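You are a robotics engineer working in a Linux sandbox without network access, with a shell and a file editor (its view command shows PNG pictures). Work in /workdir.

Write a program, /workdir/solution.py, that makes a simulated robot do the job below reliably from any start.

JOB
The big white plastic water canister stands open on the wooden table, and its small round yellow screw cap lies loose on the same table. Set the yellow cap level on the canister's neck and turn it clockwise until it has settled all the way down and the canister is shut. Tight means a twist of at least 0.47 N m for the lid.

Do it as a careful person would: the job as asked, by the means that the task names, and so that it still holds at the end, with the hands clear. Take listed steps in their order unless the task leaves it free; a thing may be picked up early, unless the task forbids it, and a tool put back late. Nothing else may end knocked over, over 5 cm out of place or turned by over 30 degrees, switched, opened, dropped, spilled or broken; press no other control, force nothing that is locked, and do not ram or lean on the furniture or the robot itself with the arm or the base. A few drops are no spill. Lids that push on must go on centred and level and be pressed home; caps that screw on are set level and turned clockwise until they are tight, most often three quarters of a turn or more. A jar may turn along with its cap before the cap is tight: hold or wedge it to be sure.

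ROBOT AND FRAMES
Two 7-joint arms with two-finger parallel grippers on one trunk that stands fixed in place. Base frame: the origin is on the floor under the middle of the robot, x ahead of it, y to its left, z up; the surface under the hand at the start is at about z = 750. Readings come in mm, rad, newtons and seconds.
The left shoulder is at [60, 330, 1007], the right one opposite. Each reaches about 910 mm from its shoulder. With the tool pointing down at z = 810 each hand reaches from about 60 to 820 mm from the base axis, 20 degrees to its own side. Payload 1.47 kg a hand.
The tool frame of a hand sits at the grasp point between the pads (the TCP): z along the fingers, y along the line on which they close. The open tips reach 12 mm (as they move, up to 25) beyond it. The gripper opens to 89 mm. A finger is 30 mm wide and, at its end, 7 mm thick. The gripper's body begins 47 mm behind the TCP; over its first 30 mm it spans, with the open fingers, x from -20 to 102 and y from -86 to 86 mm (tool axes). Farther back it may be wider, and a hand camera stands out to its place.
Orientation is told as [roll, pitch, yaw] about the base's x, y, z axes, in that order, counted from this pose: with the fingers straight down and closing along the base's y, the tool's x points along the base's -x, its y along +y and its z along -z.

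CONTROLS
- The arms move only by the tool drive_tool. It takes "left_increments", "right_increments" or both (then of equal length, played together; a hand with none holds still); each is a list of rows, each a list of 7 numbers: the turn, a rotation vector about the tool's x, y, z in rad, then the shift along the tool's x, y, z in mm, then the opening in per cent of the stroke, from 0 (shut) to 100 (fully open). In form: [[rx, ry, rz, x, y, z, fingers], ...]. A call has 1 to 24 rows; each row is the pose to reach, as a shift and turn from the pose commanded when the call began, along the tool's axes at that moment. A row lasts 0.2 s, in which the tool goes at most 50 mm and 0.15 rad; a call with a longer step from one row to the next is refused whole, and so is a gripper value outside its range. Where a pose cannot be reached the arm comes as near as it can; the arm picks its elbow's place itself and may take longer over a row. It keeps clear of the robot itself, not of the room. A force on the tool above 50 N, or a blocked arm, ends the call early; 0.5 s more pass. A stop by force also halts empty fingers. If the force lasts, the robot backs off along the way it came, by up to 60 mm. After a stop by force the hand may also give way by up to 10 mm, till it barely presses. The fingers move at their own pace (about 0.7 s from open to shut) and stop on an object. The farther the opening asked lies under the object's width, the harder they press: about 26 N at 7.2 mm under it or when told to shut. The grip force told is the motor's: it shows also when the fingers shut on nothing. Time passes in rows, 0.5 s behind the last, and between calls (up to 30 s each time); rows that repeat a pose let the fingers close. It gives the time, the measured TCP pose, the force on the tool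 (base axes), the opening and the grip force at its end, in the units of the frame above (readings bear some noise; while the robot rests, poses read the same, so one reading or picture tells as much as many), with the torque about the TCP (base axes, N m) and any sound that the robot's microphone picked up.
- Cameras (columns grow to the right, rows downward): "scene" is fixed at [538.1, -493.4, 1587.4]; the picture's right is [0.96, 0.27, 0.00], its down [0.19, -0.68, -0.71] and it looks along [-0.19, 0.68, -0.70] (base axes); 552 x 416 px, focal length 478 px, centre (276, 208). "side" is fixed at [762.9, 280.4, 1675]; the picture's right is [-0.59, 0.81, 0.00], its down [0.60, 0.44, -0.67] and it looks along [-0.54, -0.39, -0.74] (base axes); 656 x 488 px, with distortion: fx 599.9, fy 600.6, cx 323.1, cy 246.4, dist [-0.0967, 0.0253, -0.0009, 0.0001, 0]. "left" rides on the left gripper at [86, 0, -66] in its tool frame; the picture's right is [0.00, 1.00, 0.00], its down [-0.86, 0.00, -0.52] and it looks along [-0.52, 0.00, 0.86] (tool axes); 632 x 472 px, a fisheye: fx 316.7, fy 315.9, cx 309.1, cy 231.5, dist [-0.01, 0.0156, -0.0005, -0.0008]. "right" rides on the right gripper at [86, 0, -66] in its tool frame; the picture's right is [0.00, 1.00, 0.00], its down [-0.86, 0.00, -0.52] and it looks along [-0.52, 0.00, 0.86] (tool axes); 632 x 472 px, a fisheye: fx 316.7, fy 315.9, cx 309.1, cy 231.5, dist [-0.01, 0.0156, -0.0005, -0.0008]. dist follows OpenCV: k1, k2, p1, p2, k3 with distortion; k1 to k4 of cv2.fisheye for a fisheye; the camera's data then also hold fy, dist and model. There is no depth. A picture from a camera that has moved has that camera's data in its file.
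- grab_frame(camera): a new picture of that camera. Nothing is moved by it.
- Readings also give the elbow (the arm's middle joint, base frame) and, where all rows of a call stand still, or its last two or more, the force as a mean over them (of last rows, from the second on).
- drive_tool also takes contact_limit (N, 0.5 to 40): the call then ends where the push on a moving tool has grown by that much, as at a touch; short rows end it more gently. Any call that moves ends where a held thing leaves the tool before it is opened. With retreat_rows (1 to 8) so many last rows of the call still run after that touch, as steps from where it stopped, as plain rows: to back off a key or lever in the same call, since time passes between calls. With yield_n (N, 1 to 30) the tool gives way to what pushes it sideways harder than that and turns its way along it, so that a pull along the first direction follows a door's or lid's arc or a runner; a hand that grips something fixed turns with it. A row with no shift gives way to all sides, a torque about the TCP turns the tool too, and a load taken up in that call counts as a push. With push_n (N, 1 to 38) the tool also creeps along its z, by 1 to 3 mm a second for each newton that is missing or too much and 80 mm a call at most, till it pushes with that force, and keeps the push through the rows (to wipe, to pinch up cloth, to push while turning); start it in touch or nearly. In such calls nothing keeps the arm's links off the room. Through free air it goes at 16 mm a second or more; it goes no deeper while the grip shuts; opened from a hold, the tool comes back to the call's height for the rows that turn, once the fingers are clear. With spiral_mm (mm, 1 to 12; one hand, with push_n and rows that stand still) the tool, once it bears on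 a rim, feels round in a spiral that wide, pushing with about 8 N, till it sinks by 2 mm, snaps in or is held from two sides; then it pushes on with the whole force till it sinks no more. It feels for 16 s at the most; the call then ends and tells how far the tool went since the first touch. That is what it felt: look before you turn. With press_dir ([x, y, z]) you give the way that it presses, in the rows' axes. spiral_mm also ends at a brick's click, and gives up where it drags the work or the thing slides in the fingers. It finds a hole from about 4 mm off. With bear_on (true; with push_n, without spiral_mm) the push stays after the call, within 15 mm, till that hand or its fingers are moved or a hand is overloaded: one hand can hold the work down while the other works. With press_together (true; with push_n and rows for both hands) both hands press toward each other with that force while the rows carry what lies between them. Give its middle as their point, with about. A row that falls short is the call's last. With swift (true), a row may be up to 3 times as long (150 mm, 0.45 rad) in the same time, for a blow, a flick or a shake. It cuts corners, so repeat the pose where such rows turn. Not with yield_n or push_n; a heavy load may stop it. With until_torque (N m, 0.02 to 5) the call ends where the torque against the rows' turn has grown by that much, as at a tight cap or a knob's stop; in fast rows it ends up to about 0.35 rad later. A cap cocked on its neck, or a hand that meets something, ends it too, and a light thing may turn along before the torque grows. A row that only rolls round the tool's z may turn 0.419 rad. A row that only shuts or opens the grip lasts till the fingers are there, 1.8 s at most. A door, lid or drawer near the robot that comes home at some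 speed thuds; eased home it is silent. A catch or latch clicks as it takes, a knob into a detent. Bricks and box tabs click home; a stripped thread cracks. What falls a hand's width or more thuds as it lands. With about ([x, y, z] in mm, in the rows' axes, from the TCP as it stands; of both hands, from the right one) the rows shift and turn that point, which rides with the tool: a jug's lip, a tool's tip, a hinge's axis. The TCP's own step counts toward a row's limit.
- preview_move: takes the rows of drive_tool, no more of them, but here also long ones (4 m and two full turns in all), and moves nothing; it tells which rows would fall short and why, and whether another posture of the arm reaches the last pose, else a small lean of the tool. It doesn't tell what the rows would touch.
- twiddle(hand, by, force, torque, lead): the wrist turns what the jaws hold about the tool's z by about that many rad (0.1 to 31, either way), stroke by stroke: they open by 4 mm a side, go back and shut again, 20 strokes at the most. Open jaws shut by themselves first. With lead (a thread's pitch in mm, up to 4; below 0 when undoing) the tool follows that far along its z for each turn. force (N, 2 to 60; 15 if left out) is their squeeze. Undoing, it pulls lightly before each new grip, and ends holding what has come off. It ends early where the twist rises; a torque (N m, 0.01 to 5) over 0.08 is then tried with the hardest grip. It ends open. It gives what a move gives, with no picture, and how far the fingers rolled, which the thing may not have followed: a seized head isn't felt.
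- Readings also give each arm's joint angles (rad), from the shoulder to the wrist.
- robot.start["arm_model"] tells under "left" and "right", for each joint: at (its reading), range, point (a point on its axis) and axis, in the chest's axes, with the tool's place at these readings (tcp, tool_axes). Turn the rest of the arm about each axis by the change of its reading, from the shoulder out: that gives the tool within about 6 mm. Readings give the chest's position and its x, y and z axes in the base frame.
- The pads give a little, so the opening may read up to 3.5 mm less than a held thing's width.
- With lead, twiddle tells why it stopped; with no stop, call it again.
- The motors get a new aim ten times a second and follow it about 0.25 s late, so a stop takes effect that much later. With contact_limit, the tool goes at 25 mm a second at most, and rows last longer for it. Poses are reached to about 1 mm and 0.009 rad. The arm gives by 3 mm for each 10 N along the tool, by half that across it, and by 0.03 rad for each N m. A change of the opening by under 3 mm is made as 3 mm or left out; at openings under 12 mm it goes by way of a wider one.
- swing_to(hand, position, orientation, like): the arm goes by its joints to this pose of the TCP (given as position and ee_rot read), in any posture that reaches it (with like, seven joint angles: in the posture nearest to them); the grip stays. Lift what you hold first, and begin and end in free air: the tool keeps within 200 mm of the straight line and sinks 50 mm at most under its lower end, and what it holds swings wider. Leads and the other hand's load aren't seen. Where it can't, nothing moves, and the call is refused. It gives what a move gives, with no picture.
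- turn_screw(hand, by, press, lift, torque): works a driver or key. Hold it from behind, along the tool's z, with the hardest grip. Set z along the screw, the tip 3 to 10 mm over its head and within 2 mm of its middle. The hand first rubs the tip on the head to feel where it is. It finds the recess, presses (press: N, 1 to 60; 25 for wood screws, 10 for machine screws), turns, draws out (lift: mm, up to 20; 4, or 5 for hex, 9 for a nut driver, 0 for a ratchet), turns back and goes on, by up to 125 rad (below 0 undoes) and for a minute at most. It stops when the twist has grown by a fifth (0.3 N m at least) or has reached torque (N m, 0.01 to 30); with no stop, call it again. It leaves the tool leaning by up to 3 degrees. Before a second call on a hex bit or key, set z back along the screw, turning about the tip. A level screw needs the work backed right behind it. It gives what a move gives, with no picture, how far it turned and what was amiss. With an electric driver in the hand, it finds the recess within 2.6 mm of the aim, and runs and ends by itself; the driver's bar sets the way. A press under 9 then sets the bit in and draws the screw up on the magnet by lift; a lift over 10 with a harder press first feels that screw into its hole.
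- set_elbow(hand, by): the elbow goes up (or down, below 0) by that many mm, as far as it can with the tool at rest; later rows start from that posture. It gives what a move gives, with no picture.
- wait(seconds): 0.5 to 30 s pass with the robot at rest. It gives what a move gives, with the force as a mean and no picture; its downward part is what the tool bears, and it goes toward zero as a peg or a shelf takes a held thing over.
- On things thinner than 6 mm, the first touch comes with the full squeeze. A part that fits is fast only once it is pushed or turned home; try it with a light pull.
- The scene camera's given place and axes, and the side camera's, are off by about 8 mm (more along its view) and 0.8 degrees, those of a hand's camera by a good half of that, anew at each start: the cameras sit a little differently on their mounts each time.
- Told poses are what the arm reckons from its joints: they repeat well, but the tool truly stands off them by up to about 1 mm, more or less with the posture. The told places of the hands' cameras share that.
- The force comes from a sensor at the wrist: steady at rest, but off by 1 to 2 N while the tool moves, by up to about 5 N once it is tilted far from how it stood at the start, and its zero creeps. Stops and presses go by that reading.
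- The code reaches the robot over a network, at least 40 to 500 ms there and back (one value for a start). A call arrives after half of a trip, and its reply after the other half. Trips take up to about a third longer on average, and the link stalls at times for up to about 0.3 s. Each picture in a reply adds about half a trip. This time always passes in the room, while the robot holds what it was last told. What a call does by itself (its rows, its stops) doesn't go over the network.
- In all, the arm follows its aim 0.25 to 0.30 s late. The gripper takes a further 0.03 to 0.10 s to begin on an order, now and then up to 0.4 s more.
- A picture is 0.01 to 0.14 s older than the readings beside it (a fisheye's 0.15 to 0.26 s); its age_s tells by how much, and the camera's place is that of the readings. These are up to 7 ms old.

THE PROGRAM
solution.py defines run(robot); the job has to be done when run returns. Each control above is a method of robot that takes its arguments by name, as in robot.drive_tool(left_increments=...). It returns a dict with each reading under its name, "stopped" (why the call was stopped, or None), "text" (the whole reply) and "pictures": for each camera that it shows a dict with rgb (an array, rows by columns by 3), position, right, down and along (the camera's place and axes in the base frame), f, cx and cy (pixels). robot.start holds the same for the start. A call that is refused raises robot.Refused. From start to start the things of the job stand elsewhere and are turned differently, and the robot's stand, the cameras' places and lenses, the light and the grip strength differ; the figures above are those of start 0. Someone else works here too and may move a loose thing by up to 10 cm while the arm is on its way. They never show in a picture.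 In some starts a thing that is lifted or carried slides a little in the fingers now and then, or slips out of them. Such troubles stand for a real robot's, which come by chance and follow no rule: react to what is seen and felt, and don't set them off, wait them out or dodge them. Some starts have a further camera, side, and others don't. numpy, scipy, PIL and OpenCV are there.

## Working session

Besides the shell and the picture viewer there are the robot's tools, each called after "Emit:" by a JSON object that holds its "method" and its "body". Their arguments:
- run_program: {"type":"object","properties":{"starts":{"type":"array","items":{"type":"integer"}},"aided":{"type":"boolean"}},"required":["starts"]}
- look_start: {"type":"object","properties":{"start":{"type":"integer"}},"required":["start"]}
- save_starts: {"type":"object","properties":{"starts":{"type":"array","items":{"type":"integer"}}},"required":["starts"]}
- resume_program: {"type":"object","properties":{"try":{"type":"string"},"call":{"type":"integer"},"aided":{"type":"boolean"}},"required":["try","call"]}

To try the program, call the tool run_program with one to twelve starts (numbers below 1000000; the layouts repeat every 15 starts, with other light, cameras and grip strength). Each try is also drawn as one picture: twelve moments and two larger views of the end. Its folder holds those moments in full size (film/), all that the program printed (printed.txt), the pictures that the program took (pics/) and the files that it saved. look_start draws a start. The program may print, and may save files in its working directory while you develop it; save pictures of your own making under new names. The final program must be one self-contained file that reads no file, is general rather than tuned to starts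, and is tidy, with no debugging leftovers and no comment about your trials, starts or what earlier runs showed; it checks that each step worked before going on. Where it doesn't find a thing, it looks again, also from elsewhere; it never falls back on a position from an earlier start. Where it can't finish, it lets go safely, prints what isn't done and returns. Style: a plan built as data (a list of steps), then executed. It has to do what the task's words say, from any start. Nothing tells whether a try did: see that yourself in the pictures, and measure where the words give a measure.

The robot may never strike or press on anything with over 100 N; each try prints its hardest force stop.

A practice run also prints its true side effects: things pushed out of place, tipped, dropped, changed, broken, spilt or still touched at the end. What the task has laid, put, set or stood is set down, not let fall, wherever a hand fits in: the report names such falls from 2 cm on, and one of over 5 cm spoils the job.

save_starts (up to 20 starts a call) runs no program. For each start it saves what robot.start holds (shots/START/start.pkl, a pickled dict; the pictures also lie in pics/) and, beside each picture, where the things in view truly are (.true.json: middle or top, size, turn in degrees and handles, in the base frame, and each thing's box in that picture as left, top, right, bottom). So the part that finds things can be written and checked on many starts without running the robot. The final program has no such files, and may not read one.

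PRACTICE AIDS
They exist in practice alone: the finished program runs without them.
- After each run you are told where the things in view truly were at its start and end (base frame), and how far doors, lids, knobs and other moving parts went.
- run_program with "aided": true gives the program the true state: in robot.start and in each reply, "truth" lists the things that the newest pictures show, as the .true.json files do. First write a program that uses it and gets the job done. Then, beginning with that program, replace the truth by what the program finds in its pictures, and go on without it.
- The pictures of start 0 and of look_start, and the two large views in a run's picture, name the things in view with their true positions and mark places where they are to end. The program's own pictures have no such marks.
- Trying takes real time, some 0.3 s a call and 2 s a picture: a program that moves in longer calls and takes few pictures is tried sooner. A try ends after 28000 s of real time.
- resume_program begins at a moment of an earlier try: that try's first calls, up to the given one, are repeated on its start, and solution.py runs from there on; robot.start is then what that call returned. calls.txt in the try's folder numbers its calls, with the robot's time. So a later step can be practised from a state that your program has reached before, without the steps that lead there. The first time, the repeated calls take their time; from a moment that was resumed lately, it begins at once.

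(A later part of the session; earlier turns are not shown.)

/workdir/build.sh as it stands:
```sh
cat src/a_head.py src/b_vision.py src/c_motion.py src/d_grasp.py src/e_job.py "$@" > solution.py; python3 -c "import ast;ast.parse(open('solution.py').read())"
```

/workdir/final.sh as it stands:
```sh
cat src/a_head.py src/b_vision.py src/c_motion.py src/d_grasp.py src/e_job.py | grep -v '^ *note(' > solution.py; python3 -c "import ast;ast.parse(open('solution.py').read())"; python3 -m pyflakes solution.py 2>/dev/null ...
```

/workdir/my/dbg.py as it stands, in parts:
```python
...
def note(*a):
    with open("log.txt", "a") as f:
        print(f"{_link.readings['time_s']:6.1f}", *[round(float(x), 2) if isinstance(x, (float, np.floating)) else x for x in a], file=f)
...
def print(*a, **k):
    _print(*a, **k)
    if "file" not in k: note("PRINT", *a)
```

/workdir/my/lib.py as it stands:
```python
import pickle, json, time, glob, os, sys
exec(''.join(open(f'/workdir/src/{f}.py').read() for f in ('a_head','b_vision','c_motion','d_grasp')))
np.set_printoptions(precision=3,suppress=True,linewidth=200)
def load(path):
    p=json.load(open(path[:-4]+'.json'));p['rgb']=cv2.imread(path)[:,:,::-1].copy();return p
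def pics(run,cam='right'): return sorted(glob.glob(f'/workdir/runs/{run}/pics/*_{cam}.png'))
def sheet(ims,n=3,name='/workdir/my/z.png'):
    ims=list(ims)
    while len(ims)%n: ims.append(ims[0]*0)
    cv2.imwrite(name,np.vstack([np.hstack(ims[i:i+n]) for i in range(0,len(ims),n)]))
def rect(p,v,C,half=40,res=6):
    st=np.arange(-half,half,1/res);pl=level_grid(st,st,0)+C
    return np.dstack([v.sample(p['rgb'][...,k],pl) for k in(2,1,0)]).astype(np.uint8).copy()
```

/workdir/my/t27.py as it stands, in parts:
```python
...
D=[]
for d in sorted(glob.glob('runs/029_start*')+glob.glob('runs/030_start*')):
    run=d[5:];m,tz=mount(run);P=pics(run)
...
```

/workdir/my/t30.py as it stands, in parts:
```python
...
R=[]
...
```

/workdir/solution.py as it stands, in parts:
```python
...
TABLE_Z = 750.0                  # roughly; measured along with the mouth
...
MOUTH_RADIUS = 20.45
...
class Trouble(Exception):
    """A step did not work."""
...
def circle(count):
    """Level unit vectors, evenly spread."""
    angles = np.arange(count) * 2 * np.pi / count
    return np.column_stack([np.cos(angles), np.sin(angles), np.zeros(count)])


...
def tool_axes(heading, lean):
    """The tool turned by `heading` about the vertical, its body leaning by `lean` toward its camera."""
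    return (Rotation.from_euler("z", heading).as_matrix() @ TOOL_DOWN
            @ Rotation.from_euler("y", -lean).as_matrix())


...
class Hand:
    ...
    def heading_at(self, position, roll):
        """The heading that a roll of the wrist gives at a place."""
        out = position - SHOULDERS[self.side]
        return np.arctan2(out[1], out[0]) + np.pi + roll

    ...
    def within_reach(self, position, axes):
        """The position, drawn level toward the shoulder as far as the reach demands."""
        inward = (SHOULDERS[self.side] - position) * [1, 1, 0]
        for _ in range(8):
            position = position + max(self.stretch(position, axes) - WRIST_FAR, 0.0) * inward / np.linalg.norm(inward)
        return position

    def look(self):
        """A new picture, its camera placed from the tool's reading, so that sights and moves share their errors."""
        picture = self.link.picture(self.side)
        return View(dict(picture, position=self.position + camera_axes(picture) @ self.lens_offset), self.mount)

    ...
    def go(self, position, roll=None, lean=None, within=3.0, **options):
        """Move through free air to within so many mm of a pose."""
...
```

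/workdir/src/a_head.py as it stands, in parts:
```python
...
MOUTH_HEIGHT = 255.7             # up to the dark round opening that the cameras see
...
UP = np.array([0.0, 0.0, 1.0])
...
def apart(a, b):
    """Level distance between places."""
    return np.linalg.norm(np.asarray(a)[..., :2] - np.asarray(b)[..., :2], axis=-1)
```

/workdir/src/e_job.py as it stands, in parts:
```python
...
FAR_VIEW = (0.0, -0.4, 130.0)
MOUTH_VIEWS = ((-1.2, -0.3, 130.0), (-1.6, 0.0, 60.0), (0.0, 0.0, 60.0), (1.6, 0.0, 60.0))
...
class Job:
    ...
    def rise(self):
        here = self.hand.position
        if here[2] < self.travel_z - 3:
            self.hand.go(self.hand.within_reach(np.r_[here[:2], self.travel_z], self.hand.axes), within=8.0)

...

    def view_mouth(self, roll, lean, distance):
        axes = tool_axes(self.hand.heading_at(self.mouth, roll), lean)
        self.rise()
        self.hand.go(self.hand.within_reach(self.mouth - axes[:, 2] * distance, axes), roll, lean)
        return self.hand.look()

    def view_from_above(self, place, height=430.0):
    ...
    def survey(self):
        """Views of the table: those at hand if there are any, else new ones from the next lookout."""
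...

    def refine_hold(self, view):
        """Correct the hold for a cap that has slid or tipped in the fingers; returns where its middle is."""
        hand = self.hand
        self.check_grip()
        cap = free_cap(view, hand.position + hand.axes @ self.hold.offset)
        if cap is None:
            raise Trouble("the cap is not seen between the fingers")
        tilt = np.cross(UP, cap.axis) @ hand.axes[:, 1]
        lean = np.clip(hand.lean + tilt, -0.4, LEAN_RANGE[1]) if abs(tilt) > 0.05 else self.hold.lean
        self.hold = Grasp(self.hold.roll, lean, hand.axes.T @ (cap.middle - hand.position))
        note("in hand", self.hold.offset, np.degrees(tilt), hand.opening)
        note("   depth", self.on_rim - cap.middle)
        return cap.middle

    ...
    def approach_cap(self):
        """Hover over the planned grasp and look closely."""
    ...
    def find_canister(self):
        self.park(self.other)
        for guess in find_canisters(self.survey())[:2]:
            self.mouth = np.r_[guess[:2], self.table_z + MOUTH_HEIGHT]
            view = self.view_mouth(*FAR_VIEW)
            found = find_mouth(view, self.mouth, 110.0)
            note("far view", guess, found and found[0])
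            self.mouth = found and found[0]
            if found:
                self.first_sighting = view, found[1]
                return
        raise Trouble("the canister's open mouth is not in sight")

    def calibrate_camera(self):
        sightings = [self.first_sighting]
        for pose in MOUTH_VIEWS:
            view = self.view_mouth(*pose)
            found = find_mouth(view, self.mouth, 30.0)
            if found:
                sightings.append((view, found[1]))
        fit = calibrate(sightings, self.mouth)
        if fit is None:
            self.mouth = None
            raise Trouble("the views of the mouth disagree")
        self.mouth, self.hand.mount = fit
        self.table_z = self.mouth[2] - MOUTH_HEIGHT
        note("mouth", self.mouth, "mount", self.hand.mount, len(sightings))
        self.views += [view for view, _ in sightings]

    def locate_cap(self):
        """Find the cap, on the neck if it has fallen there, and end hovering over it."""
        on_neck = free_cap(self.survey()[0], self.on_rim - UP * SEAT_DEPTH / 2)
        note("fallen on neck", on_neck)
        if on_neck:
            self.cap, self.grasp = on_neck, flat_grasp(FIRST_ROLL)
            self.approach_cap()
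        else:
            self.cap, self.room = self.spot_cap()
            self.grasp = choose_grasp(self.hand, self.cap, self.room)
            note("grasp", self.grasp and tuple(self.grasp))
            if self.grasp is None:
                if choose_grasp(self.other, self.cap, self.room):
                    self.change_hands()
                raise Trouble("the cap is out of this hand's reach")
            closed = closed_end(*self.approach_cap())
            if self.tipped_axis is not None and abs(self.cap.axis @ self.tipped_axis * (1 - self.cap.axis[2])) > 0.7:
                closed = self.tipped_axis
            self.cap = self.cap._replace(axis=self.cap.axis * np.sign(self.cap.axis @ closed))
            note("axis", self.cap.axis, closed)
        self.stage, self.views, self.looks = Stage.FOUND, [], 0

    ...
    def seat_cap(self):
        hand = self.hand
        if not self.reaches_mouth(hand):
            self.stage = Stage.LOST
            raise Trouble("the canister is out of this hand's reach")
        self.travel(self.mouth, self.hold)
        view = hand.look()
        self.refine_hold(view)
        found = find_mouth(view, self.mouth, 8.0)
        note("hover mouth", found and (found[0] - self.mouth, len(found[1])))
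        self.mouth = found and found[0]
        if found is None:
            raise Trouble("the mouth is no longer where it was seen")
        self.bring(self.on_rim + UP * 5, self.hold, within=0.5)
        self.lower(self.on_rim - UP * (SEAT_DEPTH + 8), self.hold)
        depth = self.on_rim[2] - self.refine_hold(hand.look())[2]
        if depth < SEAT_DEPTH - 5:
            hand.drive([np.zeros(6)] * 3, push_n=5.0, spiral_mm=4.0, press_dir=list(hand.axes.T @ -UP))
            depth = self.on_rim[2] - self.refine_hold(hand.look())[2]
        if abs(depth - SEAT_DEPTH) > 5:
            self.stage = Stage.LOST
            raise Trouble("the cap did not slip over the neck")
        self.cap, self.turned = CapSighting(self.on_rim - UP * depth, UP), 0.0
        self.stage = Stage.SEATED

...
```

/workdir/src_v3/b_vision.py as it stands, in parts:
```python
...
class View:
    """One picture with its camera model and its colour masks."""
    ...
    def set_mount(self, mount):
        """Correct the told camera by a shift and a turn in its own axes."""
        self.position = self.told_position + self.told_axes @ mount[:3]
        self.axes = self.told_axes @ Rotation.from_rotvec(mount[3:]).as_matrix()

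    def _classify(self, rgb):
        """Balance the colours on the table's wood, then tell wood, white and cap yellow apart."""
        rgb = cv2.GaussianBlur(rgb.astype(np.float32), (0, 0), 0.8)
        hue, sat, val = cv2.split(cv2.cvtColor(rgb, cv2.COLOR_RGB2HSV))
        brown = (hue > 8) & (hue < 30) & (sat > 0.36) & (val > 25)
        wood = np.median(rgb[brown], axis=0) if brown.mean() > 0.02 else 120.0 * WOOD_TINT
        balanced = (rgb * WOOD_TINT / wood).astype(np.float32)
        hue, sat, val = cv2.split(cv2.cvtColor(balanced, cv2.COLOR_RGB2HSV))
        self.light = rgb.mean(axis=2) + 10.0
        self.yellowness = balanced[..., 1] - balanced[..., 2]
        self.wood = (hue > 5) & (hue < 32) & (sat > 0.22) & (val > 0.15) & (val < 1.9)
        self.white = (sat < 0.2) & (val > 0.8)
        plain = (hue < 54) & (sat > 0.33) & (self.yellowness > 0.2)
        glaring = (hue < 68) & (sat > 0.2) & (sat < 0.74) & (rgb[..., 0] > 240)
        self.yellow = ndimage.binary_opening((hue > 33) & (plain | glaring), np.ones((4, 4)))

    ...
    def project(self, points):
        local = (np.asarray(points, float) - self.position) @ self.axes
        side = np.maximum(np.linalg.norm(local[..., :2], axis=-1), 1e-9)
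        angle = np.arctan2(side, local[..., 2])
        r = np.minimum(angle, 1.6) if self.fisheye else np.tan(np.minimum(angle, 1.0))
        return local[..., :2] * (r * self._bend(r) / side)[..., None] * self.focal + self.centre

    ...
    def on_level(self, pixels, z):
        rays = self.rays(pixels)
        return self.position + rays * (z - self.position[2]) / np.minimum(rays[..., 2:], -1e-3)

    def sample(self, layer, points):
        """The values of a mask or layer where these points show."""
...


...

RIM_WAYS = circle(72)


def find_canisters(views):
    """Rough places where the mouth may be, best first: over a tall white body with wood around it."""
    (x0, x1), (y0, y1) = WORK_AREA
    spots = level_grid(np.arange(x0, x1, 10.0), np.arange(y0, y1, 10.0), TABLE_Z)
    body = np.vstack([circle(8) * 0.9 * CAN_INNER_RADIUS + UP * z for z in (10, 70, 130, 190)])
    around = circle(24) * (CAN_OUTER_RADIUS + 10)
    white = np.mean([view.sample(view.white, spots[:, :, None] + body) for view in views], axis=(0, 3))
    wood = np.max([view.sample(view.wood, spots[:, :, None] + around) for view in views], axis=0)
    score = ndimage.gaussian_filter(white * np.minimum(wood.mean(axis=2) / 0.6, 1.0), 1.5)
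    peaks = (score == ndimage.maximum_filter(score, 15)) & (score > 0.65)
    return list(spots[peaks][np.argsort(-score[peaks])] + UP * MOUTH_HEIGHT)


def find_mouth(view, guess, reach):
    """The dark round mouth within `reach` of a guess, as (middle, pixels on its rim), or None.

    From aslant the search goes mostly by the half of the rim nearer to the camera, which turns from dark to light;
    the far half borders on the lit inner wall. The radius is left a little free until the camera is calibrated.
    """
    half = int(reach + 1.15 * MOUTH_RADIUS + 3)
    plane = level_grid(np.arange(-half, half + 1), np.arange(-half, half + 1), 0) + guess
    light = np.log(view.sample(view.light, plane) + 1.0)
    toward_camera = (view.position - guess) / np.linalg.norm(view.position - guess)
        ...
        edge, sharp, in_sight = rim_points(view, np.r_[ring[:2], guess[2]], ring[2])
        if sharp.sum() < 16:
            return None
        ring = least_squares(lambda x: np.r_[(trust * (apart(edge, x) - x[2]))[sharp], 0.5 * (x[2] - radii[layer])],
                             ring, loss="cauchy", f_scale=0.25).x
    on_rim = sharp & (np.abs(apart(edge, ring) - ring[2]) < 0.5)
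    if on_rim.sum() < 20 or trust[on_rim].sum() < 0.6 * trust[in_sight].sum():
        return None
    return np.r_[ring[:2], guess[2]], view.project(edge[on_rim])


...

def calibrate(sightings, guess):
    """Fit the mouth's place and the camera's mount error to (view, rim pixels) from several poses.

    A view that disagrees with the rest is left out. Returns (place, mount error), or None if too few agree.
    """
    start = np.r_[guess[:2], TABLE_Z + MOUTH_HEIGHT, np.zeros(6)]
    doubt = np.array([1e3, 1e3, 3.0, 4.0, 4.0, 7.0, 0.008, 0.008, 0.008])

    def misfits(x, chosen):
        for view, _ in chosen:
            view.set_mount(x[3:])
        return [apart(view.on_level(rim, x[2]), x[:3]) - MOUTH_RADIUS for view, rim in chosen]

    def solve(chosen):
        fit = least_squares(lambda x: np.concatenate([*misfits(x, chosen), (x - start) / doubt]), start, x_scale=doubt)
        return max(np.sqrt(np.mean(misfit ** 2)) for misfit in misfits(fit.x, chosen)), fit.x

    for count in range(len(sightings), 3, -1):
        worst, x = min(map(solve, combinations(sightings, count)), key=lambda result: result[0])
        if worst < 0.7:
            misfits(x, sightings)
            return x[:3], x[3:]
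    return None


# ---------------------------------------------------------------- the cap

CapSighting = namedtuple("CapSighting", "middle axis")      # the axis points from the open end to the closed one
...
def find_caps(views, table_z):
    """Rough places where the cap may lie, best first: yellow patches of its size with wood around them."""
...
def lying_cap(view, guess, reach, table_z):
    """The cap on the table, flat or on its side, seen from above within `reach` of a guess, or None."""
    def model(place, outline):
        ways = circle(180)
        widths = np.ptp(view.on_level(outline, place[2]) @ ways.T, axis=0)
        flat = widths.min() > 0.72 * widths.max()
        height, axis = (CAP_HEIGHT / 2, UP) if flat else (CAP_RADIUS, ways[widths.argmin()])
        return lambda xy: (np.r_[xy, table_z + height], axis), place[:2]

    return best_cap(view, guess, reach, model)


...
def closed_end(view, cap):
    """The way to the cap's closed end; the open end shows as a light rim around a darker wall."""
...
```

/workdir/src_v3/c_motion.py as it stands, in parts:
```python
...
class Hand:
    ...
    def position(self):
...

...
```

View /workdir/my/z.png

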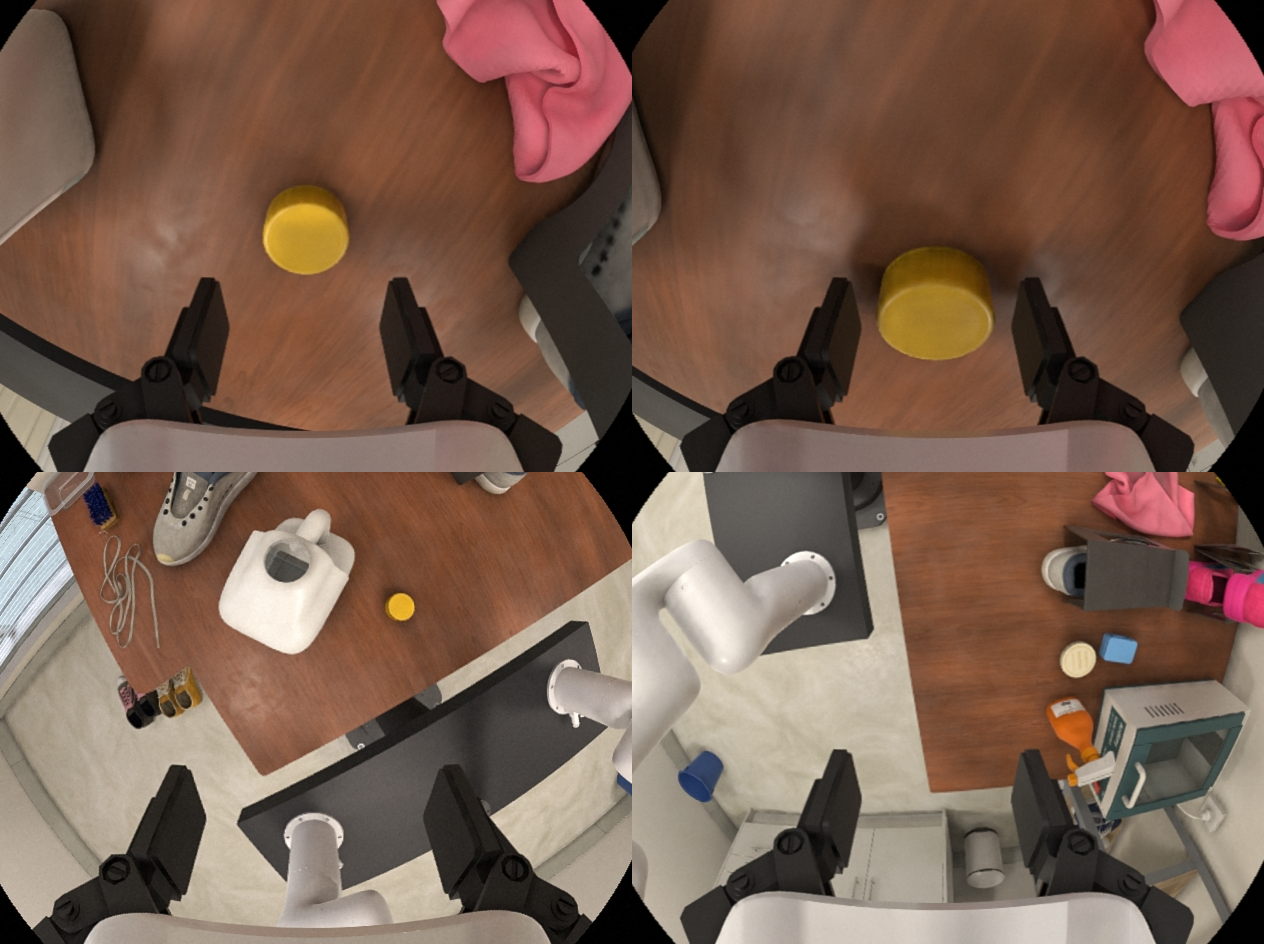

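```bash
cd /workdir && python3 - <<'EOF'
p='src/b_vision.py'; s=open(p).read()
s=s.replace("""    white = np.mean([view.sample(view.white, spots[:, :, None] + body) for view in views], axis=(0, 3))
""","""    white = sum(view.sample(view.white, spots[:, :, None] + body).mean(axis=2) for view in views)
    shown = sum(view.sample(np.ones_like(view.white), spots[:, :, None] + body).mean(axis=2) for view in views)
""")
s=s.replace("gaussian_filter(white * np.minimum(","gaussian_filter(white / np.maximum(shown, 1.0) * np.minimum(")
open(p,'w').write(s)
EOF
cat > my/t31.py <<'EOF'
exec(open('my/lib.py').read())
import re
done=set();E=[];E2=[];bad=[]
for d in sorted(glob.glob('runs/0[23]*_start*')):
    s=d.split('start')[1]
    if s in done or not os.path.exists(d+'/log.txt') or not os.path.exists(d+'/pics/000_left.png'): continue
    L=open(d+'/log.txt').read().splitlines()
    l=[l for l in L if ' mouth [' in l and 'hover' not in l]; o=[l for l in L if 'overhead' in l and 'None' not in l]
    if not l or not o: continue
    done.add(s)
    M=np.array([float(x) for x in re.findall(r'-?\d+\.\d*',l[0])][1:4]); C=np.array([float(x) for x in re.findall(r'-?\d+\.\d*',o[0])][4:7])
    V=[View(load(d+f'/pics/000_{c}.png')) for c in ('right','left')]
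    g=find_canisters(V)
    e=apart(g[0],M) if g else 999; E.append(e)
    if e>60 or len(g)>1: bad.append((s,round(e),len(g)))
    V+= [View(load(f)) for f in pics(d[5:])[1:6]]
    c=find_caps(V,750.); e=apart(c[0],C) if c else 999; E2.append(e)
    if e>30: bad.append((s,'cap',round(e)))
print(len(E),np.percentile(E,[50,90,100]),np.percentile(E2,[50,90,100]),bad)
d='runs/038_start14/pics/'
for a,b in (('048','049'),('052','053'),('057','058'),('062','063')):
    print(find_canisters([View(load(d+a+'_left.png')),View(load(d+b+'_right.png'))]))
EOF
time python3 my/t31.py
```

```text
85 [ 9.014 18.28  34.848] [ 5.722  9.627 12.248] [('60', 9, 2), ('61', 16, 2), ('62', 6, 2), ('63', 5, 2), ('65', 6, 2), ('66', 8, 2), ('67', 29, 3), ('68', 14, 2), ('69', 8, 2), ('70', 24, 2), ('71', 4, 2), ('72', 6, 3), ('73', 6, 2), ('74', 12, 3), ('75', 8, 2), ('76', 11, 2), ('77', 16, 2), ('78', 7, 3), ('81', 13, 2), ('82', 9, 3), ('83', 5, 2), ('84', 14, 2), ('85', 23, 2), ('87', 7, 2), ('88', 6, 3), ('90', 8, 2), ('91', 17, 3), ('92', 20, 2), ('93', 7, 2), ('94', 10, 2), ('100', 14, 2), ('101', 14, 3), ('104', 18, 3), ('105', 5, 2), ('106', 2, 3), ('107', 7, 2), ('97', 9, 3), ('98', 5, 2), ('99', 7, 2), ('108', 6, 3), ('111', 13, 2), ('112', 19, 2), ('113', 5, 2), ('114', 3, 2), ('115', 23, 3), ('117', 6, 2), ('118', 13, 2), ('119', 13, 2), ('121', 13, 2), ('128', 19, 2), ('132', 15, 2), ('133', 13, 3), ('134', 12, 2), ('135', 8, 3), ('136', 2, 3), ('138', 9, 2), ('139', 12, 2), ('141', 13, 2), ('142', 9, 2), ('0', 15, 2), ('1', 3, 2), ('11', 5, 2), ('14', 18, 2), ('9', 8, 2)]
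[array([ 500. ,  130. , 1005.7])]
[array([ 490. ,  100. , 1005.7]), array([ 660. ,  470. , 1005.7])]
[array([ 500. ,   90. , 1005.7]), array([ 410. ,  360. , 1005.7]), array([ 700. ,  470. , 1005.7])]
[array([ 490. ,  110. , 1005.7]), array([ 410. ,  400. , 1005.7])]
real	1m12.052s
user	0m42.858s
sys	0m2.869s
```

```bash
cd /workdir && cat > my/t32.py <<'EOF'
src=open('my/lib.py').read()
exec(src)
import inspect,re
code=open('src/b_vision.py').read()
code=code[code.index('def find_canisters'):code.index('def find_mouth')].replace("return list(spots[peaks][np.argsort(-score[peaks])] + UP * MOUTH_HEIGHT)","return sorted(zip(score[peaks].round(2),map(tuple,spots[peaks][:,:2])),reverse=True)")
exec(code)
done=set();R=[]
for d in sorted(glob.glob('runs/0[23]*_start*')):
    s=d.split('start')[1]
    if s in done or not os.path.exists(d+'/pics/000_left.png'): continue
    done.add(s)
    g=find_canisters([View(load(d+f'/pics/000_{c}.png')) for c in ('right','left')])
    R.append((g[0][0]-(g[1][0] if len(g)>1 else .65),s,g[:2]))
R.sort()
for r in R[:8]: print(r)
print(min(r[2][0][0] for r in R))
EOF
python3 my/t32.py | sed 's/np.float64//g;s/np.float32//g'
```

```text
((0.19999999), '98', [((0.96), ((550.0), (60.0))), ((0.76), ((470.0), (350.0)))])
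((0.21000004), '71', [((0.97), ((510.0), (70.0))), ((0.76), ((640.0), (470.0)))])
((0.21999997), '65', [((0.89), ((450.0), (140.0))), ((0.67), ((680.0), (-530.0)))])
((0.21999997), '99', [((0.95), ((570.0), (40.0))), ((0.73), ((470.0), (340.0)))])
((0.23000002), '118', [((0.97), ((480.0), (30.0))), ((0.74), ((640.0), (470.0)))])
((0.23000002), '121', [((0.98), ((510.0), (50.0))), ((0.75), ((600.0), (470.0)))])
((0.23000002), '68', [((0.98), ((550.0), (70.0))), ((0.75), ((460.0), (360.0)))])
((0.24000001), '73', [((0.97), ((480.0), (40.0))), ((0.73), ((640.0), (470.0)))])
0.89
```

```bash
cd /workdir && cat my/t24.py | head -20; cat > my/t33.py <<'EOF'
exec(open('my/lib.py').read())
import re
code=open('src/b_vision.py').read()
code=code[code.index('def calibrate'):code.index('# ---------------------------------------------------------------- the cap')]
rows=[]
for d in sorted(glob.glob('runs/034_start*')+glob.glob('runs/030_start*')+glob.glob('runs/029_start*')):
    l=[l for l in open(d+'/log.txt') if ' mouth [' in l and 'hover' not in l][0]
    M=np.array([float(x) for x in re.findall(r'-?\d+\.\d*',l)][1:4])
    S=[]
    for f in pics(d[5:])[1:6]:
        v=View(load(f));r=find_mouth(v,np.r_[M[:2],1005.7],30.)
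        if r: S.append((v,r[1]))
    row=[]
    for z in ('3.0','1.0','0.4'):
        exec(code.replace('1e3, 3.0','1e3, '+z)); r=calibrate(S,M); row.append(r[0] if r else M*np.nan)
    rows.append(row)
R=np.array(rows)
for k in range(3): print(np.nanstd(R[:,k,2]),np.nanmin(R[:,k,2])-1005.7,np.nanmax(R[:,k,2])-1005.7,np.nanmax(np.abs(R[:,k,:2]-R[:,0,:2])),np.isnan(R[:,k,2]).sum())
EOF
python3 my/t33.py
```

```text
exec(open('my/lib.py').read())
import re
def mount(run):
    l=[l for l in open(f'runs/{run}/log.txt') if ' mouth [' in l][0]
    n=[float(x) for x in re.findall(r'-?\d+\.\d*',l)];return np.array(n[4:10]),n[3]-MOUTH_HEIGHT
def hollow(view,cap):
    facing=cap.axis*np.sign(cap.axis@(view.position-cap.middle))
    ways=Rotation.align_vectors([facing],[UP])[0].apply(circle(24))
    prof=view.sample(view.light,cap.middle+facing*CAP_HEIGHT/2+ways[:,None]*np.arange(14,23.1,0.5)[:,None])
    dip=1-prof[:,:13].min(1)/prof[:,13:].max(1)
    return np.percentile(dip,[10,25,50,75])
if __name__=='__main__':
  up=[]
  for d in sorted(glob.glob('runs/02[456]_start*')):
    run=d[5:];m,tz=mount(run);P=pics(run)
    l=[l for l in open(d+'/log.txt') if 'overhead' in l][0];n=[float(x) for x in re.findall(r'-?\d+\.\d*',l)];C=np.array(n[4:7])
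    r=[]
    for f in P[6:9]:
        v=View(load(f),m);c=level_cap(v,C,20) if f==P[6] else free_cap(v,C,v.axes[:,0])
        r.append(hollow(v,c) if c else np.full(4,np.nan))
0.9399631379930494 -3.5182854662643877 2.672291930945562 0.0 0
0.43049993137106773 -1.6626718617386587 1.2240718560790356 0.038440767574670076 0
0.10266687849099357 -0.40448024359182 0.2910699134221204 0.06316198510597815 0
```

```bash
cd /workdir && python3 - <<'EOF'
def sub(p, *pairs):
    s=open(p).read()
    for a,b in pairs:
        assert s.count(a)==1,(a,s.count(a))
        s=s.replace(a,b)
    open(p,'w').write(s)
sub('src/b_vision.py',
("[1e3, 1e3, 3.0,","[1e3, 1e3, 1.5,"),
("RIM_WAYS = circle(72)\n",'MouthSighting = namedtuple("MouthSighting", "middle view rim")      # the rim is a set of pixels in the view\nRIM_WAYS = circle(72)\n'),
("within `reach` of a guess, as (middle, pixels on its rim), or None.","within `reach` of a guess, or None."),
("    return np.r_[ring[:2], guess[2]], view.project(edge[on_rim])","    return MouthSighting(np.r_[ring[:2], guess[2]], view, view.project(edge[on_rim]))"),
("mount error to (view, rim pixels) from several poses.","mount error to sightings from several poses."),
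("""        for view, _ in chosen:
            view.set_mount(x[3:])
        return [apart(view.on_level(rim, x[2]), x[:3]) - MOUTH_RADIUS for view, rim in chosen]""",
"""        for sighting in chosen:
            sighting.view.set_mount(x[3:])
        return [apart(view.on_level(rim, x[2]), x[:3]) - MOUTH_RADIUS for _, view, rim in chosen]"""),
("""            misfits(x, sightings)
""","""            for sighting in sightings:
                sighting.view.set_mount(x[3:])
"""),
)
sub('src/e_job.py',
("""            view = self.view_mouth(*FAR_VIEW)
            found = find_mouth(view, self.mouth, 110.0)
            note("far view", guess, found and found[0])
            self.mouth = found and found[0]
            if found:
                self.first_sighting = view, found[1]
                return
        raise""","""            self.first_sighting = find_mouth(self.view_mouth(guess, *FAR_VIEW), guess, 110.0)
            note("far view", guess, self.first_sighting and self.first_sighting[0])
            if self.first_sighting:
                self.mouth = self.first_sighting.middle
                return
        raise"""),
("""        for guess in find_canisters(self.survey())[:2]:
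            self.mouth = np.r_[guess[:2], self.table_z + MOUTH_HEIGHT]
""","""        for guess in find_canisters(self.survey(), self.table_z)[:2]:
"""),
("""    def view_mouth(self, roll, lean, distance):
        axes = tool_axes(self.hand.heading_at(self.mouth, roll), lean)
        self.rise()
        self.hand.go(self.hand.within_reach(self.mouth - axes[:, 2] * distance, axes), roll, lean)
        return self.hand.look()
""","""    def sight_mouth(self, guess, reach, roll, lean, distance):
        \"\"\"Point the tool at a guess of the mouth; returns the mouth as seen within `reach` of it, or None.\"\"\"
        axes = tool_axes(self.hand.heading_at(guess, roll), lean)
        self.rise()
        self.hand.go(self.hand.within_reach(guess - axes[:, 2] * distance, axes), roll, lean)
        return find_mouth(self.hand.look(), guess, reach)
"""),
("find_mouth(self.view_mouth(guess, *FAR_VIEW), guess, 110.0)","self.sight_mouth(guess, 110.0, *FAR_VIEW)"),
("""        sightings = [self.first_sighting]
        for pose in MOUTH_VIEWS:
            view = self.view_mouth(*pose)
            found = find_mouth(view, self.mouth, 30.0)
            if found:
                sightings.append((view, found[1]))
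""","""        sightings = [self.first_sighting, *(self.sight_mouth(self.mouth, 30.0, *pose) for pose in MOUTH_VIEWS)]
        sightings = [sighting for sighting in sightings if sighting]
"""),
("[view for view, _ in sightings]","[sighting.view for sighting in sightings]"),
("""        note("hover mouth", found and (found[0] - self.mouth, len(found[1])))
        self.mouth = found and found[0]
        if found is None:
            raise Trouble("the mouth is no longer where it was seen")
""","""        note("hover mouth", found and (found[0] - self.mouth, len(found[2])))
        if found is None:
            self.mouth = None
            raise Trouble("the mouth is no longer where it was seen")
        self.mouth = found.middle
"""),
("""            closed = closed_end(*self.approach_cap())
            if self.tipped_axis is not None and abs(self.cap.axis @ self.tipped_axis * (1 - self.cap.axis[2])) > 0.7:
                closed = self.tipped_axis
            self.cap = self.cap._replace(axis=self.cap.axis * np.sign(self.cap.axis @ closed))
            note("axis", self.cap.axis, closed)
""","""            self.orient_cap(*self.approach_cap())
"""),
("""    def refine_hold(self, view):""","""    def orient_cap(self, view, seen):
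        \"\"\"Point the cap's axis at its closed end: as it was set down if it stands so on its side, else as seen.\"\"\"
        axis = self.cap.axis
        as_set_down = abs(axis[2]) < 0.5 and self.tipped_axis is not None and abs(axis @ self.tipped_axis) > 0.7
        closed = self.tipped_axis if as_set_down else closed_end(view, seen)
        self.cap = CapSighting(self.cap.middle, axis * np.sign(axis @ closed))
        note("axis", self.cap.axis, closed)

    def refine_hold(self, view):"""),
)
sub('src/b_vision.py',
("def find_canisters(views):","def find_canisters(views, table_z):"),
("np.arange(y0, y1, 10.0), TABLE_Z)","np.arange(y0, y1, 10.0), table_z)"))
EOF
sh final.sh; awk 'length>120' solution.py; python3 - <<'EOF'
import re,collections,tokenize
names=collections.Counter(t.string for t in tokenize.generate_tokens(open('/workdir/solution.py').readline) if t.type==1)
src=open('/workdir/solution.py').read()
for n,c in names.items():
    if c==1 and (re.search(rf'def {n}\b|^\s*(self\.)?{n} =|import.*\b{n}\b',src,re.M)): print(n)
EOF
sh build.sh my/dbg.py my/p13.py
```

```text
1033 solution.py
    in_sight = (view.sample(view.yellow, spokes + 3 * out) + view.sample(view.yellow, spokes - 3 * out)).max(axis=1) < 0.1
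        beside = ndimage.map_coordinates(distances, ((points[:, :2] - self.corner) / self.CELL).T, order=1, mode="nearest")
        self.hand.go(self.hand.within_reach(np.r_[position[:2], self.travel_z], axes), grasp.roll, grasp.lean, within=1.5)
numpy
run
```

Emit:
{"method": "run_program", "body": {"starts": [14,5,12]}}

```text
start 14: the program ran to its end; ended at 208 s after 88 calls; force stops 0; side effects: none; picture: runs/039_start14/film.png
truly, at the start (base frame, mm): deionised water jug middle [497.0, 108.0, 884.0], turned -58.0 degrees
truly, at the end (base frame, mm): deionised water jug middle [497.0, 108.0, 884.0], turned -58.0 degrees; lid middle [497.0, 108.0, 1011.0], turned -136.0 degrees
The cap is on the canister and tight.

start 5: the program ran to its end; ended at 188 s after 78 calls; force stops 0; side effects: none; picture: runs/039_start5/film.png
truly, at the start (base frame, mm): deionised water jug middle [456.0, 142.0, 884.0], turned -180.0 degrees
truly, at the end (base frame, mm): deionised water jug middle [456.0, 142.0, 884.0], turned -180.0 degrees; lid middle [456.0, 142.0, 1011.0], turned -74.0 degrees; small spray bottle trigger middle [475.0, -515.0, 930.0], turned to -0.0 degrees (shut 0.0, open 20.0)
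truly, parts that move: small spray bottle trigger turns from 0 (shut) to 20 (open) degrees: -0 at the start, -0 to -0 on the way, -0 at the end
Could not pick the cap up: the fingers shut to 0 mm, which is not the cap's width.
Could not set the cap on the neck: the mouth is no longer where it was seen.
The cap is on the canister and tight.

start 12: the program ran to its end; ended at 112 s after 60 calls; force stops 0; side effects: none; picture: runs/039_start12/film.png
truly, at the start (base frame, mm): deionised water jug middle [455.0, 36.0, 884.0], turned -37.0 degrees
truly, at the end (base frame, mm): deionised water jug middle [457.0, 36.0, 884.0], turned -40.0 degrees; lid middle [457.0, 36.0, 1011.0], turned -97.0 degrees
The cap is on the canister and tight.
```

```bash
cd /workdir && python3 - <<'EOF'
def sub(p, *pairs):
    s=open(p).read()
    for a,b in pairs:
        assert s.count(a)==1,(a,s.count(a))
        s=s.replace(a,b)
    open(p,'w').write(s)
sub('src/b_vision.py',("""    in_sight = (view.sample(view.yellow, spokes + 3 * out) + view.sample(view.yellow, spokes - 3 * out)).max(axis=1) < 0.1
""","""    yellow = view.sample(view.yellow, spokes + 3 * out) + view.sample(view.yellow, spokes - 3 * out)
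    in_sight = yellow.max(axis=1) < 0.1
"""))
sub('src/d_grasp.py',("""        beside = ndimage.map_coordinates(distances, ((points[:, :2] - self.corner) / self.CELL).T, order=1, mode="nearest")
""","""        cells = (points[:, :2] - self.corner) / self.CELL
        beside = ndimage.map_coordinates(distances, cells.T, order=1, mode="nearest")
"""))
sub('src/e_job.py',("""        self.rise()
        self.hand.go(self.hand.within_reach(np.r_[position[:2], self.travel_z], axes), grasp.roll, grasp.lean, within=1.5)
""","""        above = self.hand.within_reach(np.r_[position[:2], self.travel_z], axes)
        self.rise()
        self.hand.go(above, grasp.roll, grasp.lean, within=1.5)
"""))
EOF
cp src/* src_v3/; sh build.sh my/dbg.py
```

```text
(no output)
```

Emit:
{"method": "run_program", "body": {"starts": [2001,2002,2003,2004,2005,2006,2007,2008,2009,2010,2011,2012]}}

```text
start 2001: the program ran to its end; ended at 108 s after 54 calls; force stops 0; side effects: none; picture: runs/040_start2001/film.png
truly, at the start (base frame, mm): deionised water jug middle [462.0, 130.0, 884.0], turned -92.0 degrees
truly, at the end (base frame, mm): deionised water jug middle [462.0, 130.0, 884.0], turned -92.0 degrees; lid middle [462.0, 130.0, 1011.0], turned 72.0 degrees; small spray bottle trigger middle [475.0, -615.0, 930.0], turned to -0.0 degrees (shut 0.0, open 20.0)
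truly, parts that move: small spray bottle trigger turns from 0 (shut) to 20 (open) degrees: -0 at the start, -0 to -0 on the way, -0 at the end
The cap is on the canister and tight.

start 2002: the program ran to its end; ended at 103 s after 53 calls; force stops 0; side effects: none; picture: runs/040_start2002/film.png
truly, at the start (base frame, mm): deionised water jug middle [512.0, 95.0, 884.0], turned 143.0 degrees
truly, at the end (base frame, mm): deionised water jug middle [512.0, 95.0, 884.0], turned 143.0 degrees; lid middle [512.0, 95.0, 1011.0], turned 65.0 degrees
The cap is on the canister and tight.

start 2003: the program ran to its end; ended at 109 s after 54 calls; force stops 0; side effects: none; picture: runs/040_start2003/film.png
truly, at the start (base frame, mm): deionised water jug middle [548.0, 56.0, 884.0], turned -94.0 degrees
truly, at the end (base frame, mm): deionised water jug middle [548.0, 56.0, 884.0], turned -94.0 degrees
The cap is on the canister and tight.

start 2004: the program ran to its end; ended at 104 s after 55 calls; force stops 0; side effects: none; picture: runs/040_start2004/film.png
truly, at the start (base frame, mm): deionised water jug middle [562.0, 38.0, 884.0], turned -81.0 degrees
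truly, at the end (base frame, mm): deionised water jug middle [562.0, 38.0, 884.0], turned -81.0 degrees
The cap is on the canister and tight.

start 2005: the program ran to its end; ended at 112 s after 53 calls; force stops 0; side effects: none; picture: runs/040_start2005/film.png
truly, at the start (base frame, mm): deionised water jug middle [464.0, 33.0, 884.0], turned 76.0 degrees
truly, at the end (base frame, mm): deionised water jug middle [464.0, 33.0, 884.0], turned 76.0 degrees; lid middle [464.0, 33.0, 1011.0], turned 125.0 degrees
The cap is on the canister and tight.

start 2006: the program ran to its end; ended at 105 s after 56 calls; force stops 0; side effects: none; picture: runs/040_start2006/film.png
truly, at the start (base frame, mm): deionised water jug middle [506.0, 68.0, 884.0], turned -91.0 degrees
truly, at the end (base frame, mm): deionised water jug middle [506.0, 68.0, 884.0], turned -91.0 degrees; lid middle [506.0, 68.0, 1011.0], turned 74.0 degrees
The cap is on the canister and tight.

start 2007: the program ran to its end; ended at 114 s after 52 calls; force stops 0; side effects: none; picture: runs/040_start2007/film.png
truly, at the start (base frame, mm): deionised water jug middle [455.0, 36.0, 884.0], turned -37.0 degrees
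truly, at the end (base frame, mm): deionised water jug middle [455.0, 36.0, 884.0], turned -37.0 degrees; lid middle [455.0, 36.0, 1011.0], turned 83.0 degrees
The cap is on the canister and tight.

start 2008: the program ran to its end; ended at 99 s after 54 calls; force stops 0; side effects: none; picture: runs/040_start2008/film.png
truly, at the start (base frame, mm): deionised water jug middle [474.0, 42.0, 884.0], turned 95.0 degrees
truly, at the end (base frame, mm): deionised water jug middle [474.0, 42.0, 884.0], turned 95.0 degrees; lid middle [474.0, 42.0, 1011.0], turned 153.0 degrees
The cap is on the canister and tight.

start 2009: the program ran to its end; ended at 109 s after 54 calls; force stops 0; side effects: none; picture: runs/040_start2009/film.png
truly, at the start (base frame, mm): deionised water jug middle [497.0, 108.0, 884.0], turned -58.0 degrees
truly, at the end (base frame, mm): deionised water jug middle [497.0, 108.0, 884.0], turned -58.0 degrees; lid middle [497.0, 108.0, 1011.0], turned 101.0 degrees
The cap is on the canister and tight.

start 2010: the program ran to its end; ended at 104 s after 52 calls; force stops 0; side effects: none; picture: runs/040_start2010/film.png
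truly, at the start (base frame, mm): deionised water jug middle [493.0, 84.0, 884.0], turned 61.0 degrees
truly, at the end (base frame, mm): deionised water jug middle [493.0, 84.0, 884.0], turned 61.0 degrees; lid middle [493.0, 84.0, 1011.0], turned 127.0 degrees
The cap is on the canister and tight.

start 2011: the program ran to its end; ended at 96 s after 52 calls; force stops 0; side effects: none; picture: runs/040_start2011/film.png
truly, at the start (base frame, mm): deionised water jug middle [498.0, 49.0, 884.0], turned -94.0 degrees
truly, at the end (base frame, mm): deionised water jug middle [498.0, 49.0, 884.0], turned -94.0 degrees; lid middle [498.0, 49.0, 1011.0], turned 67.0 degrees
The cap is on the canister and tight.

start 2012: the program ran to its end; ended at 115 s after 55 calls; force stops 0; side effects: none; picture: runs/040_start2012/film.png
truly, at the start (base frame, mm): deionised water jug middle [514.0, 57.0, 884.0], turned -106.0 degrees
truly, at the end (base frame, mm): deionised water jug middle [514.0, 58.0, 884.0], turned -107.0 degrees; lid middle [514.0, 58.0, 1011.0], turned 95.0 degrees
The cap is on the canister and tight.
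```

Emit:
{"method": "run_program", "body": {"starts": [2013,2014,2015,2016,2017,2018,2019,2020,2021,2022,2023,2024]}}

```text
start 2013: the program ran to its end; ended at 113 s after 57 calls; force stops 0; side effects: none; picture: runs/041_start2013/film.png
truly, at the start (base frame, mm): deionised water jug middle [496.0, 87.0, 884.0], turned 34.0 degrees
truly, at the end (base frame, mm): deionised water jug middle [496.0, 87.0, 884.0], turned 34.0 degrees; lid middle [496.0, 87.0, 1011.0], turned 105.0 degrees
The cap is on the canister and tight.

start 2014: the program ran to its end; ended at 101 s after 54 calls; force stops 0; side effects: none; picture: runs/041_start2014/film.png
truly, at the start (base frame, mm): deionised water jug middle [510.0, 83.0, 884.0], turned 16.0 degrees
truly, at the end (base frame, mm): deionised water jug middle [510.0, 83.0, 884.0], turned 16.0 degrees; lid middle [510.0, 83.0, 1011.0], turned 101.0 degrees
The cap is on the canister and tight.

start 2015: the program ran to its end; ended at 127 s after 59 calls; force stops 0; side effects: none; picture: runs/041_start2015/film.png
truly, at the start (base frame, mm): deionised water jug middle [456.0, 142.0, 884.0], turned -180.0 degrees; lid middle [460.0, 30.0, 761.0], turned -90.0 degrees
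truly, at the end (base frame, mm): deionised water jug middle [456.0, 142.0, 884.0], turned -180.0 degrees; lid middle [456.0, 142.0, 1011.0], turned -99.0 degrees; small spray bottle trigger middle [475.0, -515.0, 930.0], turned to -0.0 degrees (shut 0.0, open 20.0)
truly, parts that move: small spray bottle trigger turns from 0 (shut) to 20 (open) degrees: -0 at the start, -0 to -0 on the way, -0 at the end
The cap is on the canister and tight.

start 2016: the program ran to its end; ended at 125 s after 55 calls; force stops 0; side effects: none; picture: runs/041_start2016/film.png
truly, at the start (base frame, mm): deionised water jug middle [462.0, 130.0, 884.0], turned -92.0 degrees
truly, at the end (base frame, mm): deionised water jug middle [462.0, 130.0, 884.0], turned -92.0 degrees; lid middle [462.0, 130.0, 1011.0], turned 67.0 degrees; small spray bottle trigger middle [475.0, -615.0, 930.0], turned to -0.0 degrees (shut 0.0, open 20.0)
truly, parts that move: small spray bottle trigger turns from 0 (shut) to 20 (open) degrees: -0 at the start, -0 to -0 on the way, -0 at the end
The cap is on the canister and tight.

start 2017: the program ran to its end; ended at 102 s after 57 calls; force stops 0; side effects: none; picture: runs/041_start2017/film.png
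truly, at the start (base frame, mm): deionised water jug middle [512.0, 95.0, 884.0], turned 143.0 degrees
truly, at the end (base frame, mm): deionised water jug middle [512.0, 95.0, 884.0], turned 143.0 degrees; lid middle [512.0, 95.0, 1011.0], turned 67.0 degrees
The cap is on the canister and tight.

start 2018: the program ran to its end; ended at 103 s after 53 calls; force stops 0; side effects: none; picture: runs/041_start2018/film.png
truly, at the start (base frame, mm): deionised water jug middle [548.0, 56.0, 884.0], turned -94.0 degrees
truly, at the end (base frame, mm): deionised water jug middle [548.0, 56.0, 884.0], turned -95.0 degrees
The cap is on the canister and tight.

start 2019: the program ran to its end; ended at 103 s after 55 calls; force stops 0; side effects: none; picture: runs/041_start2019/film.png
truly, at the start (base frame, mm): deionised water jug middle [562.0, 38.0, 884.0], turned -81.0 degrees
truly, at the end (base frame, mm): deionised water jug middle [562.0, 38.0, 884.0], turned -82.0 degrees
The cap is on the canister and tight.

start 2020: the program ran to its end; ended at 117 s after 57 calls; force stops 0; side effects: none; picture: runs/041_start2020/film.png
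truly, at the start (base frame, mm): deionised water jug middle [464.0, 33.0, 884.0], turned 76.0 degrees
truly, at the end (base frame, mm): deionised water jug middle [464.0, 33.0, 884.0], turned 76.0 degrees; lid middle [464.0, 33.0, 1011.0], turned 133.0 degrees
The cap is on the canister and tight.

start 2021: the program ran to its end; ended at 107 s after 52 calls; force stops 0; side effects: none; picture: runs/041_start2021/film.png
truly, at the start (base frame, mm): deionised water jug middle [506.0, 68.0, 884.0], turned -91.0 degrees; lid middle [460.0, -120.0, 761.0], turned -90.0 degrees
truly, at the end (base frame, mm): deionised water jug middle [506.0, 68.0, 884.0], turned -91.0 degrees; lid middle [506.0, 68.0, 1011.0], turned 75.0 degrees
The cap is on the canister and tight.

start 2022: the program ran to its end; ended at 111 s after 53 calls; force stops 0; side effects: none; picture: runs/041_start2022/film.png
truly, at the start (base frame, mm): deionised water jug middle [455.0, 36.0, 884.0], turned -37.0 degrees
truly, at the end (base frame, mm): deionised water jug middle [455.0, 36.0, 884.0], turned -37.0 degrees; lid middle [455.0, 36.0, 1011.0], turned 74.0 degrees
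The cap is on the canister and tight.

start 2023: the program ran to its end; ended at 130 s after 58 calls; force stops 0; side effects: none; picture: runs/041_start2023/film.png
truly, at the start (base frame, mm): deionised water jug middle [474.0, 42.0, 884.0], turned 95.0 degrees
truly, at the end (base frame, mm): deionised water jug middle [474.0, 42.0, 884.0], turned 95.0 degrees; lid middle [474.0, 42.0, 1011.0], turned -109.0 degrees
The cap is on the canister and tight.

start 2024: the program ran to its end; ended at 109 s after 56 calls; force stops 0; side effects: none; picture: runs/041_start2024/film.png
truly, at the start (base frame, mm): deionised water jug middle [497.0, 108.0, 884.0], turned -58.0 degrees
truly, at the end (base frame, mm): deionised water jug middle [497.0, 108.0, 884.0], turned -58.0 degrees; lid middle [497.0, 108.0, 1011.0], turned 98.0 degrees
The cap is on the canister and tight.
```

```bash
cd /workdir && python3 my/anom.py 040 | cut -c1-400; python3 my/anom.py 041 | cut -c1-400
```

```text
2001 tw 0.64/0.72x6
2002 tw 0.66/0.73x7
2003 tw 0.69/0.76x6
2004 tw 0.61/0.7x5
2005 views4; hand(-1,9,-3deg); tw 0.64/0.7x6
2006 tw 0.68/0.7x6
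2007 tw 0.61/0.68x5
2008 tw 0.63/0.71x5
2009 hand(-1,13,1deg); tw 0.64/0.71x6
2010 hand(-0,13,2deg); tw 0.67/0.71x6
2011 tw 0.64/0.67x6
2012 hand(-1,12,-0deg); hand(-1,7,1deg); tw 0.71/0.76x7
2013 tw 0.64/0.72x6
2014 hand(-1,6,1deg); tw 0.61/0.68x5
2015 hand(6,19,4deg); spiral[1.5, 0.0, -16.8] 8s; hand(6,17,1deg); tw 0.67/0.72x6
2016 tw 0.7/0.74x7
2017 tw 0.61/0.67x6
2018 tw 0.61/0.64x5
2019 tw 0.65/0.73x6
2020 tw 0.63/0.71x6
2021 hand(-1,13,0deg); tw 0.61/0.67x5
2022 hand(-1,14,1deg); tw 0.64/0.71x6
2023 views4; spiral[0.0, -1.4, -15.5] 5s; tw 0.65/0.73x6
2024 views4; tw 0.67/0.74x7
```

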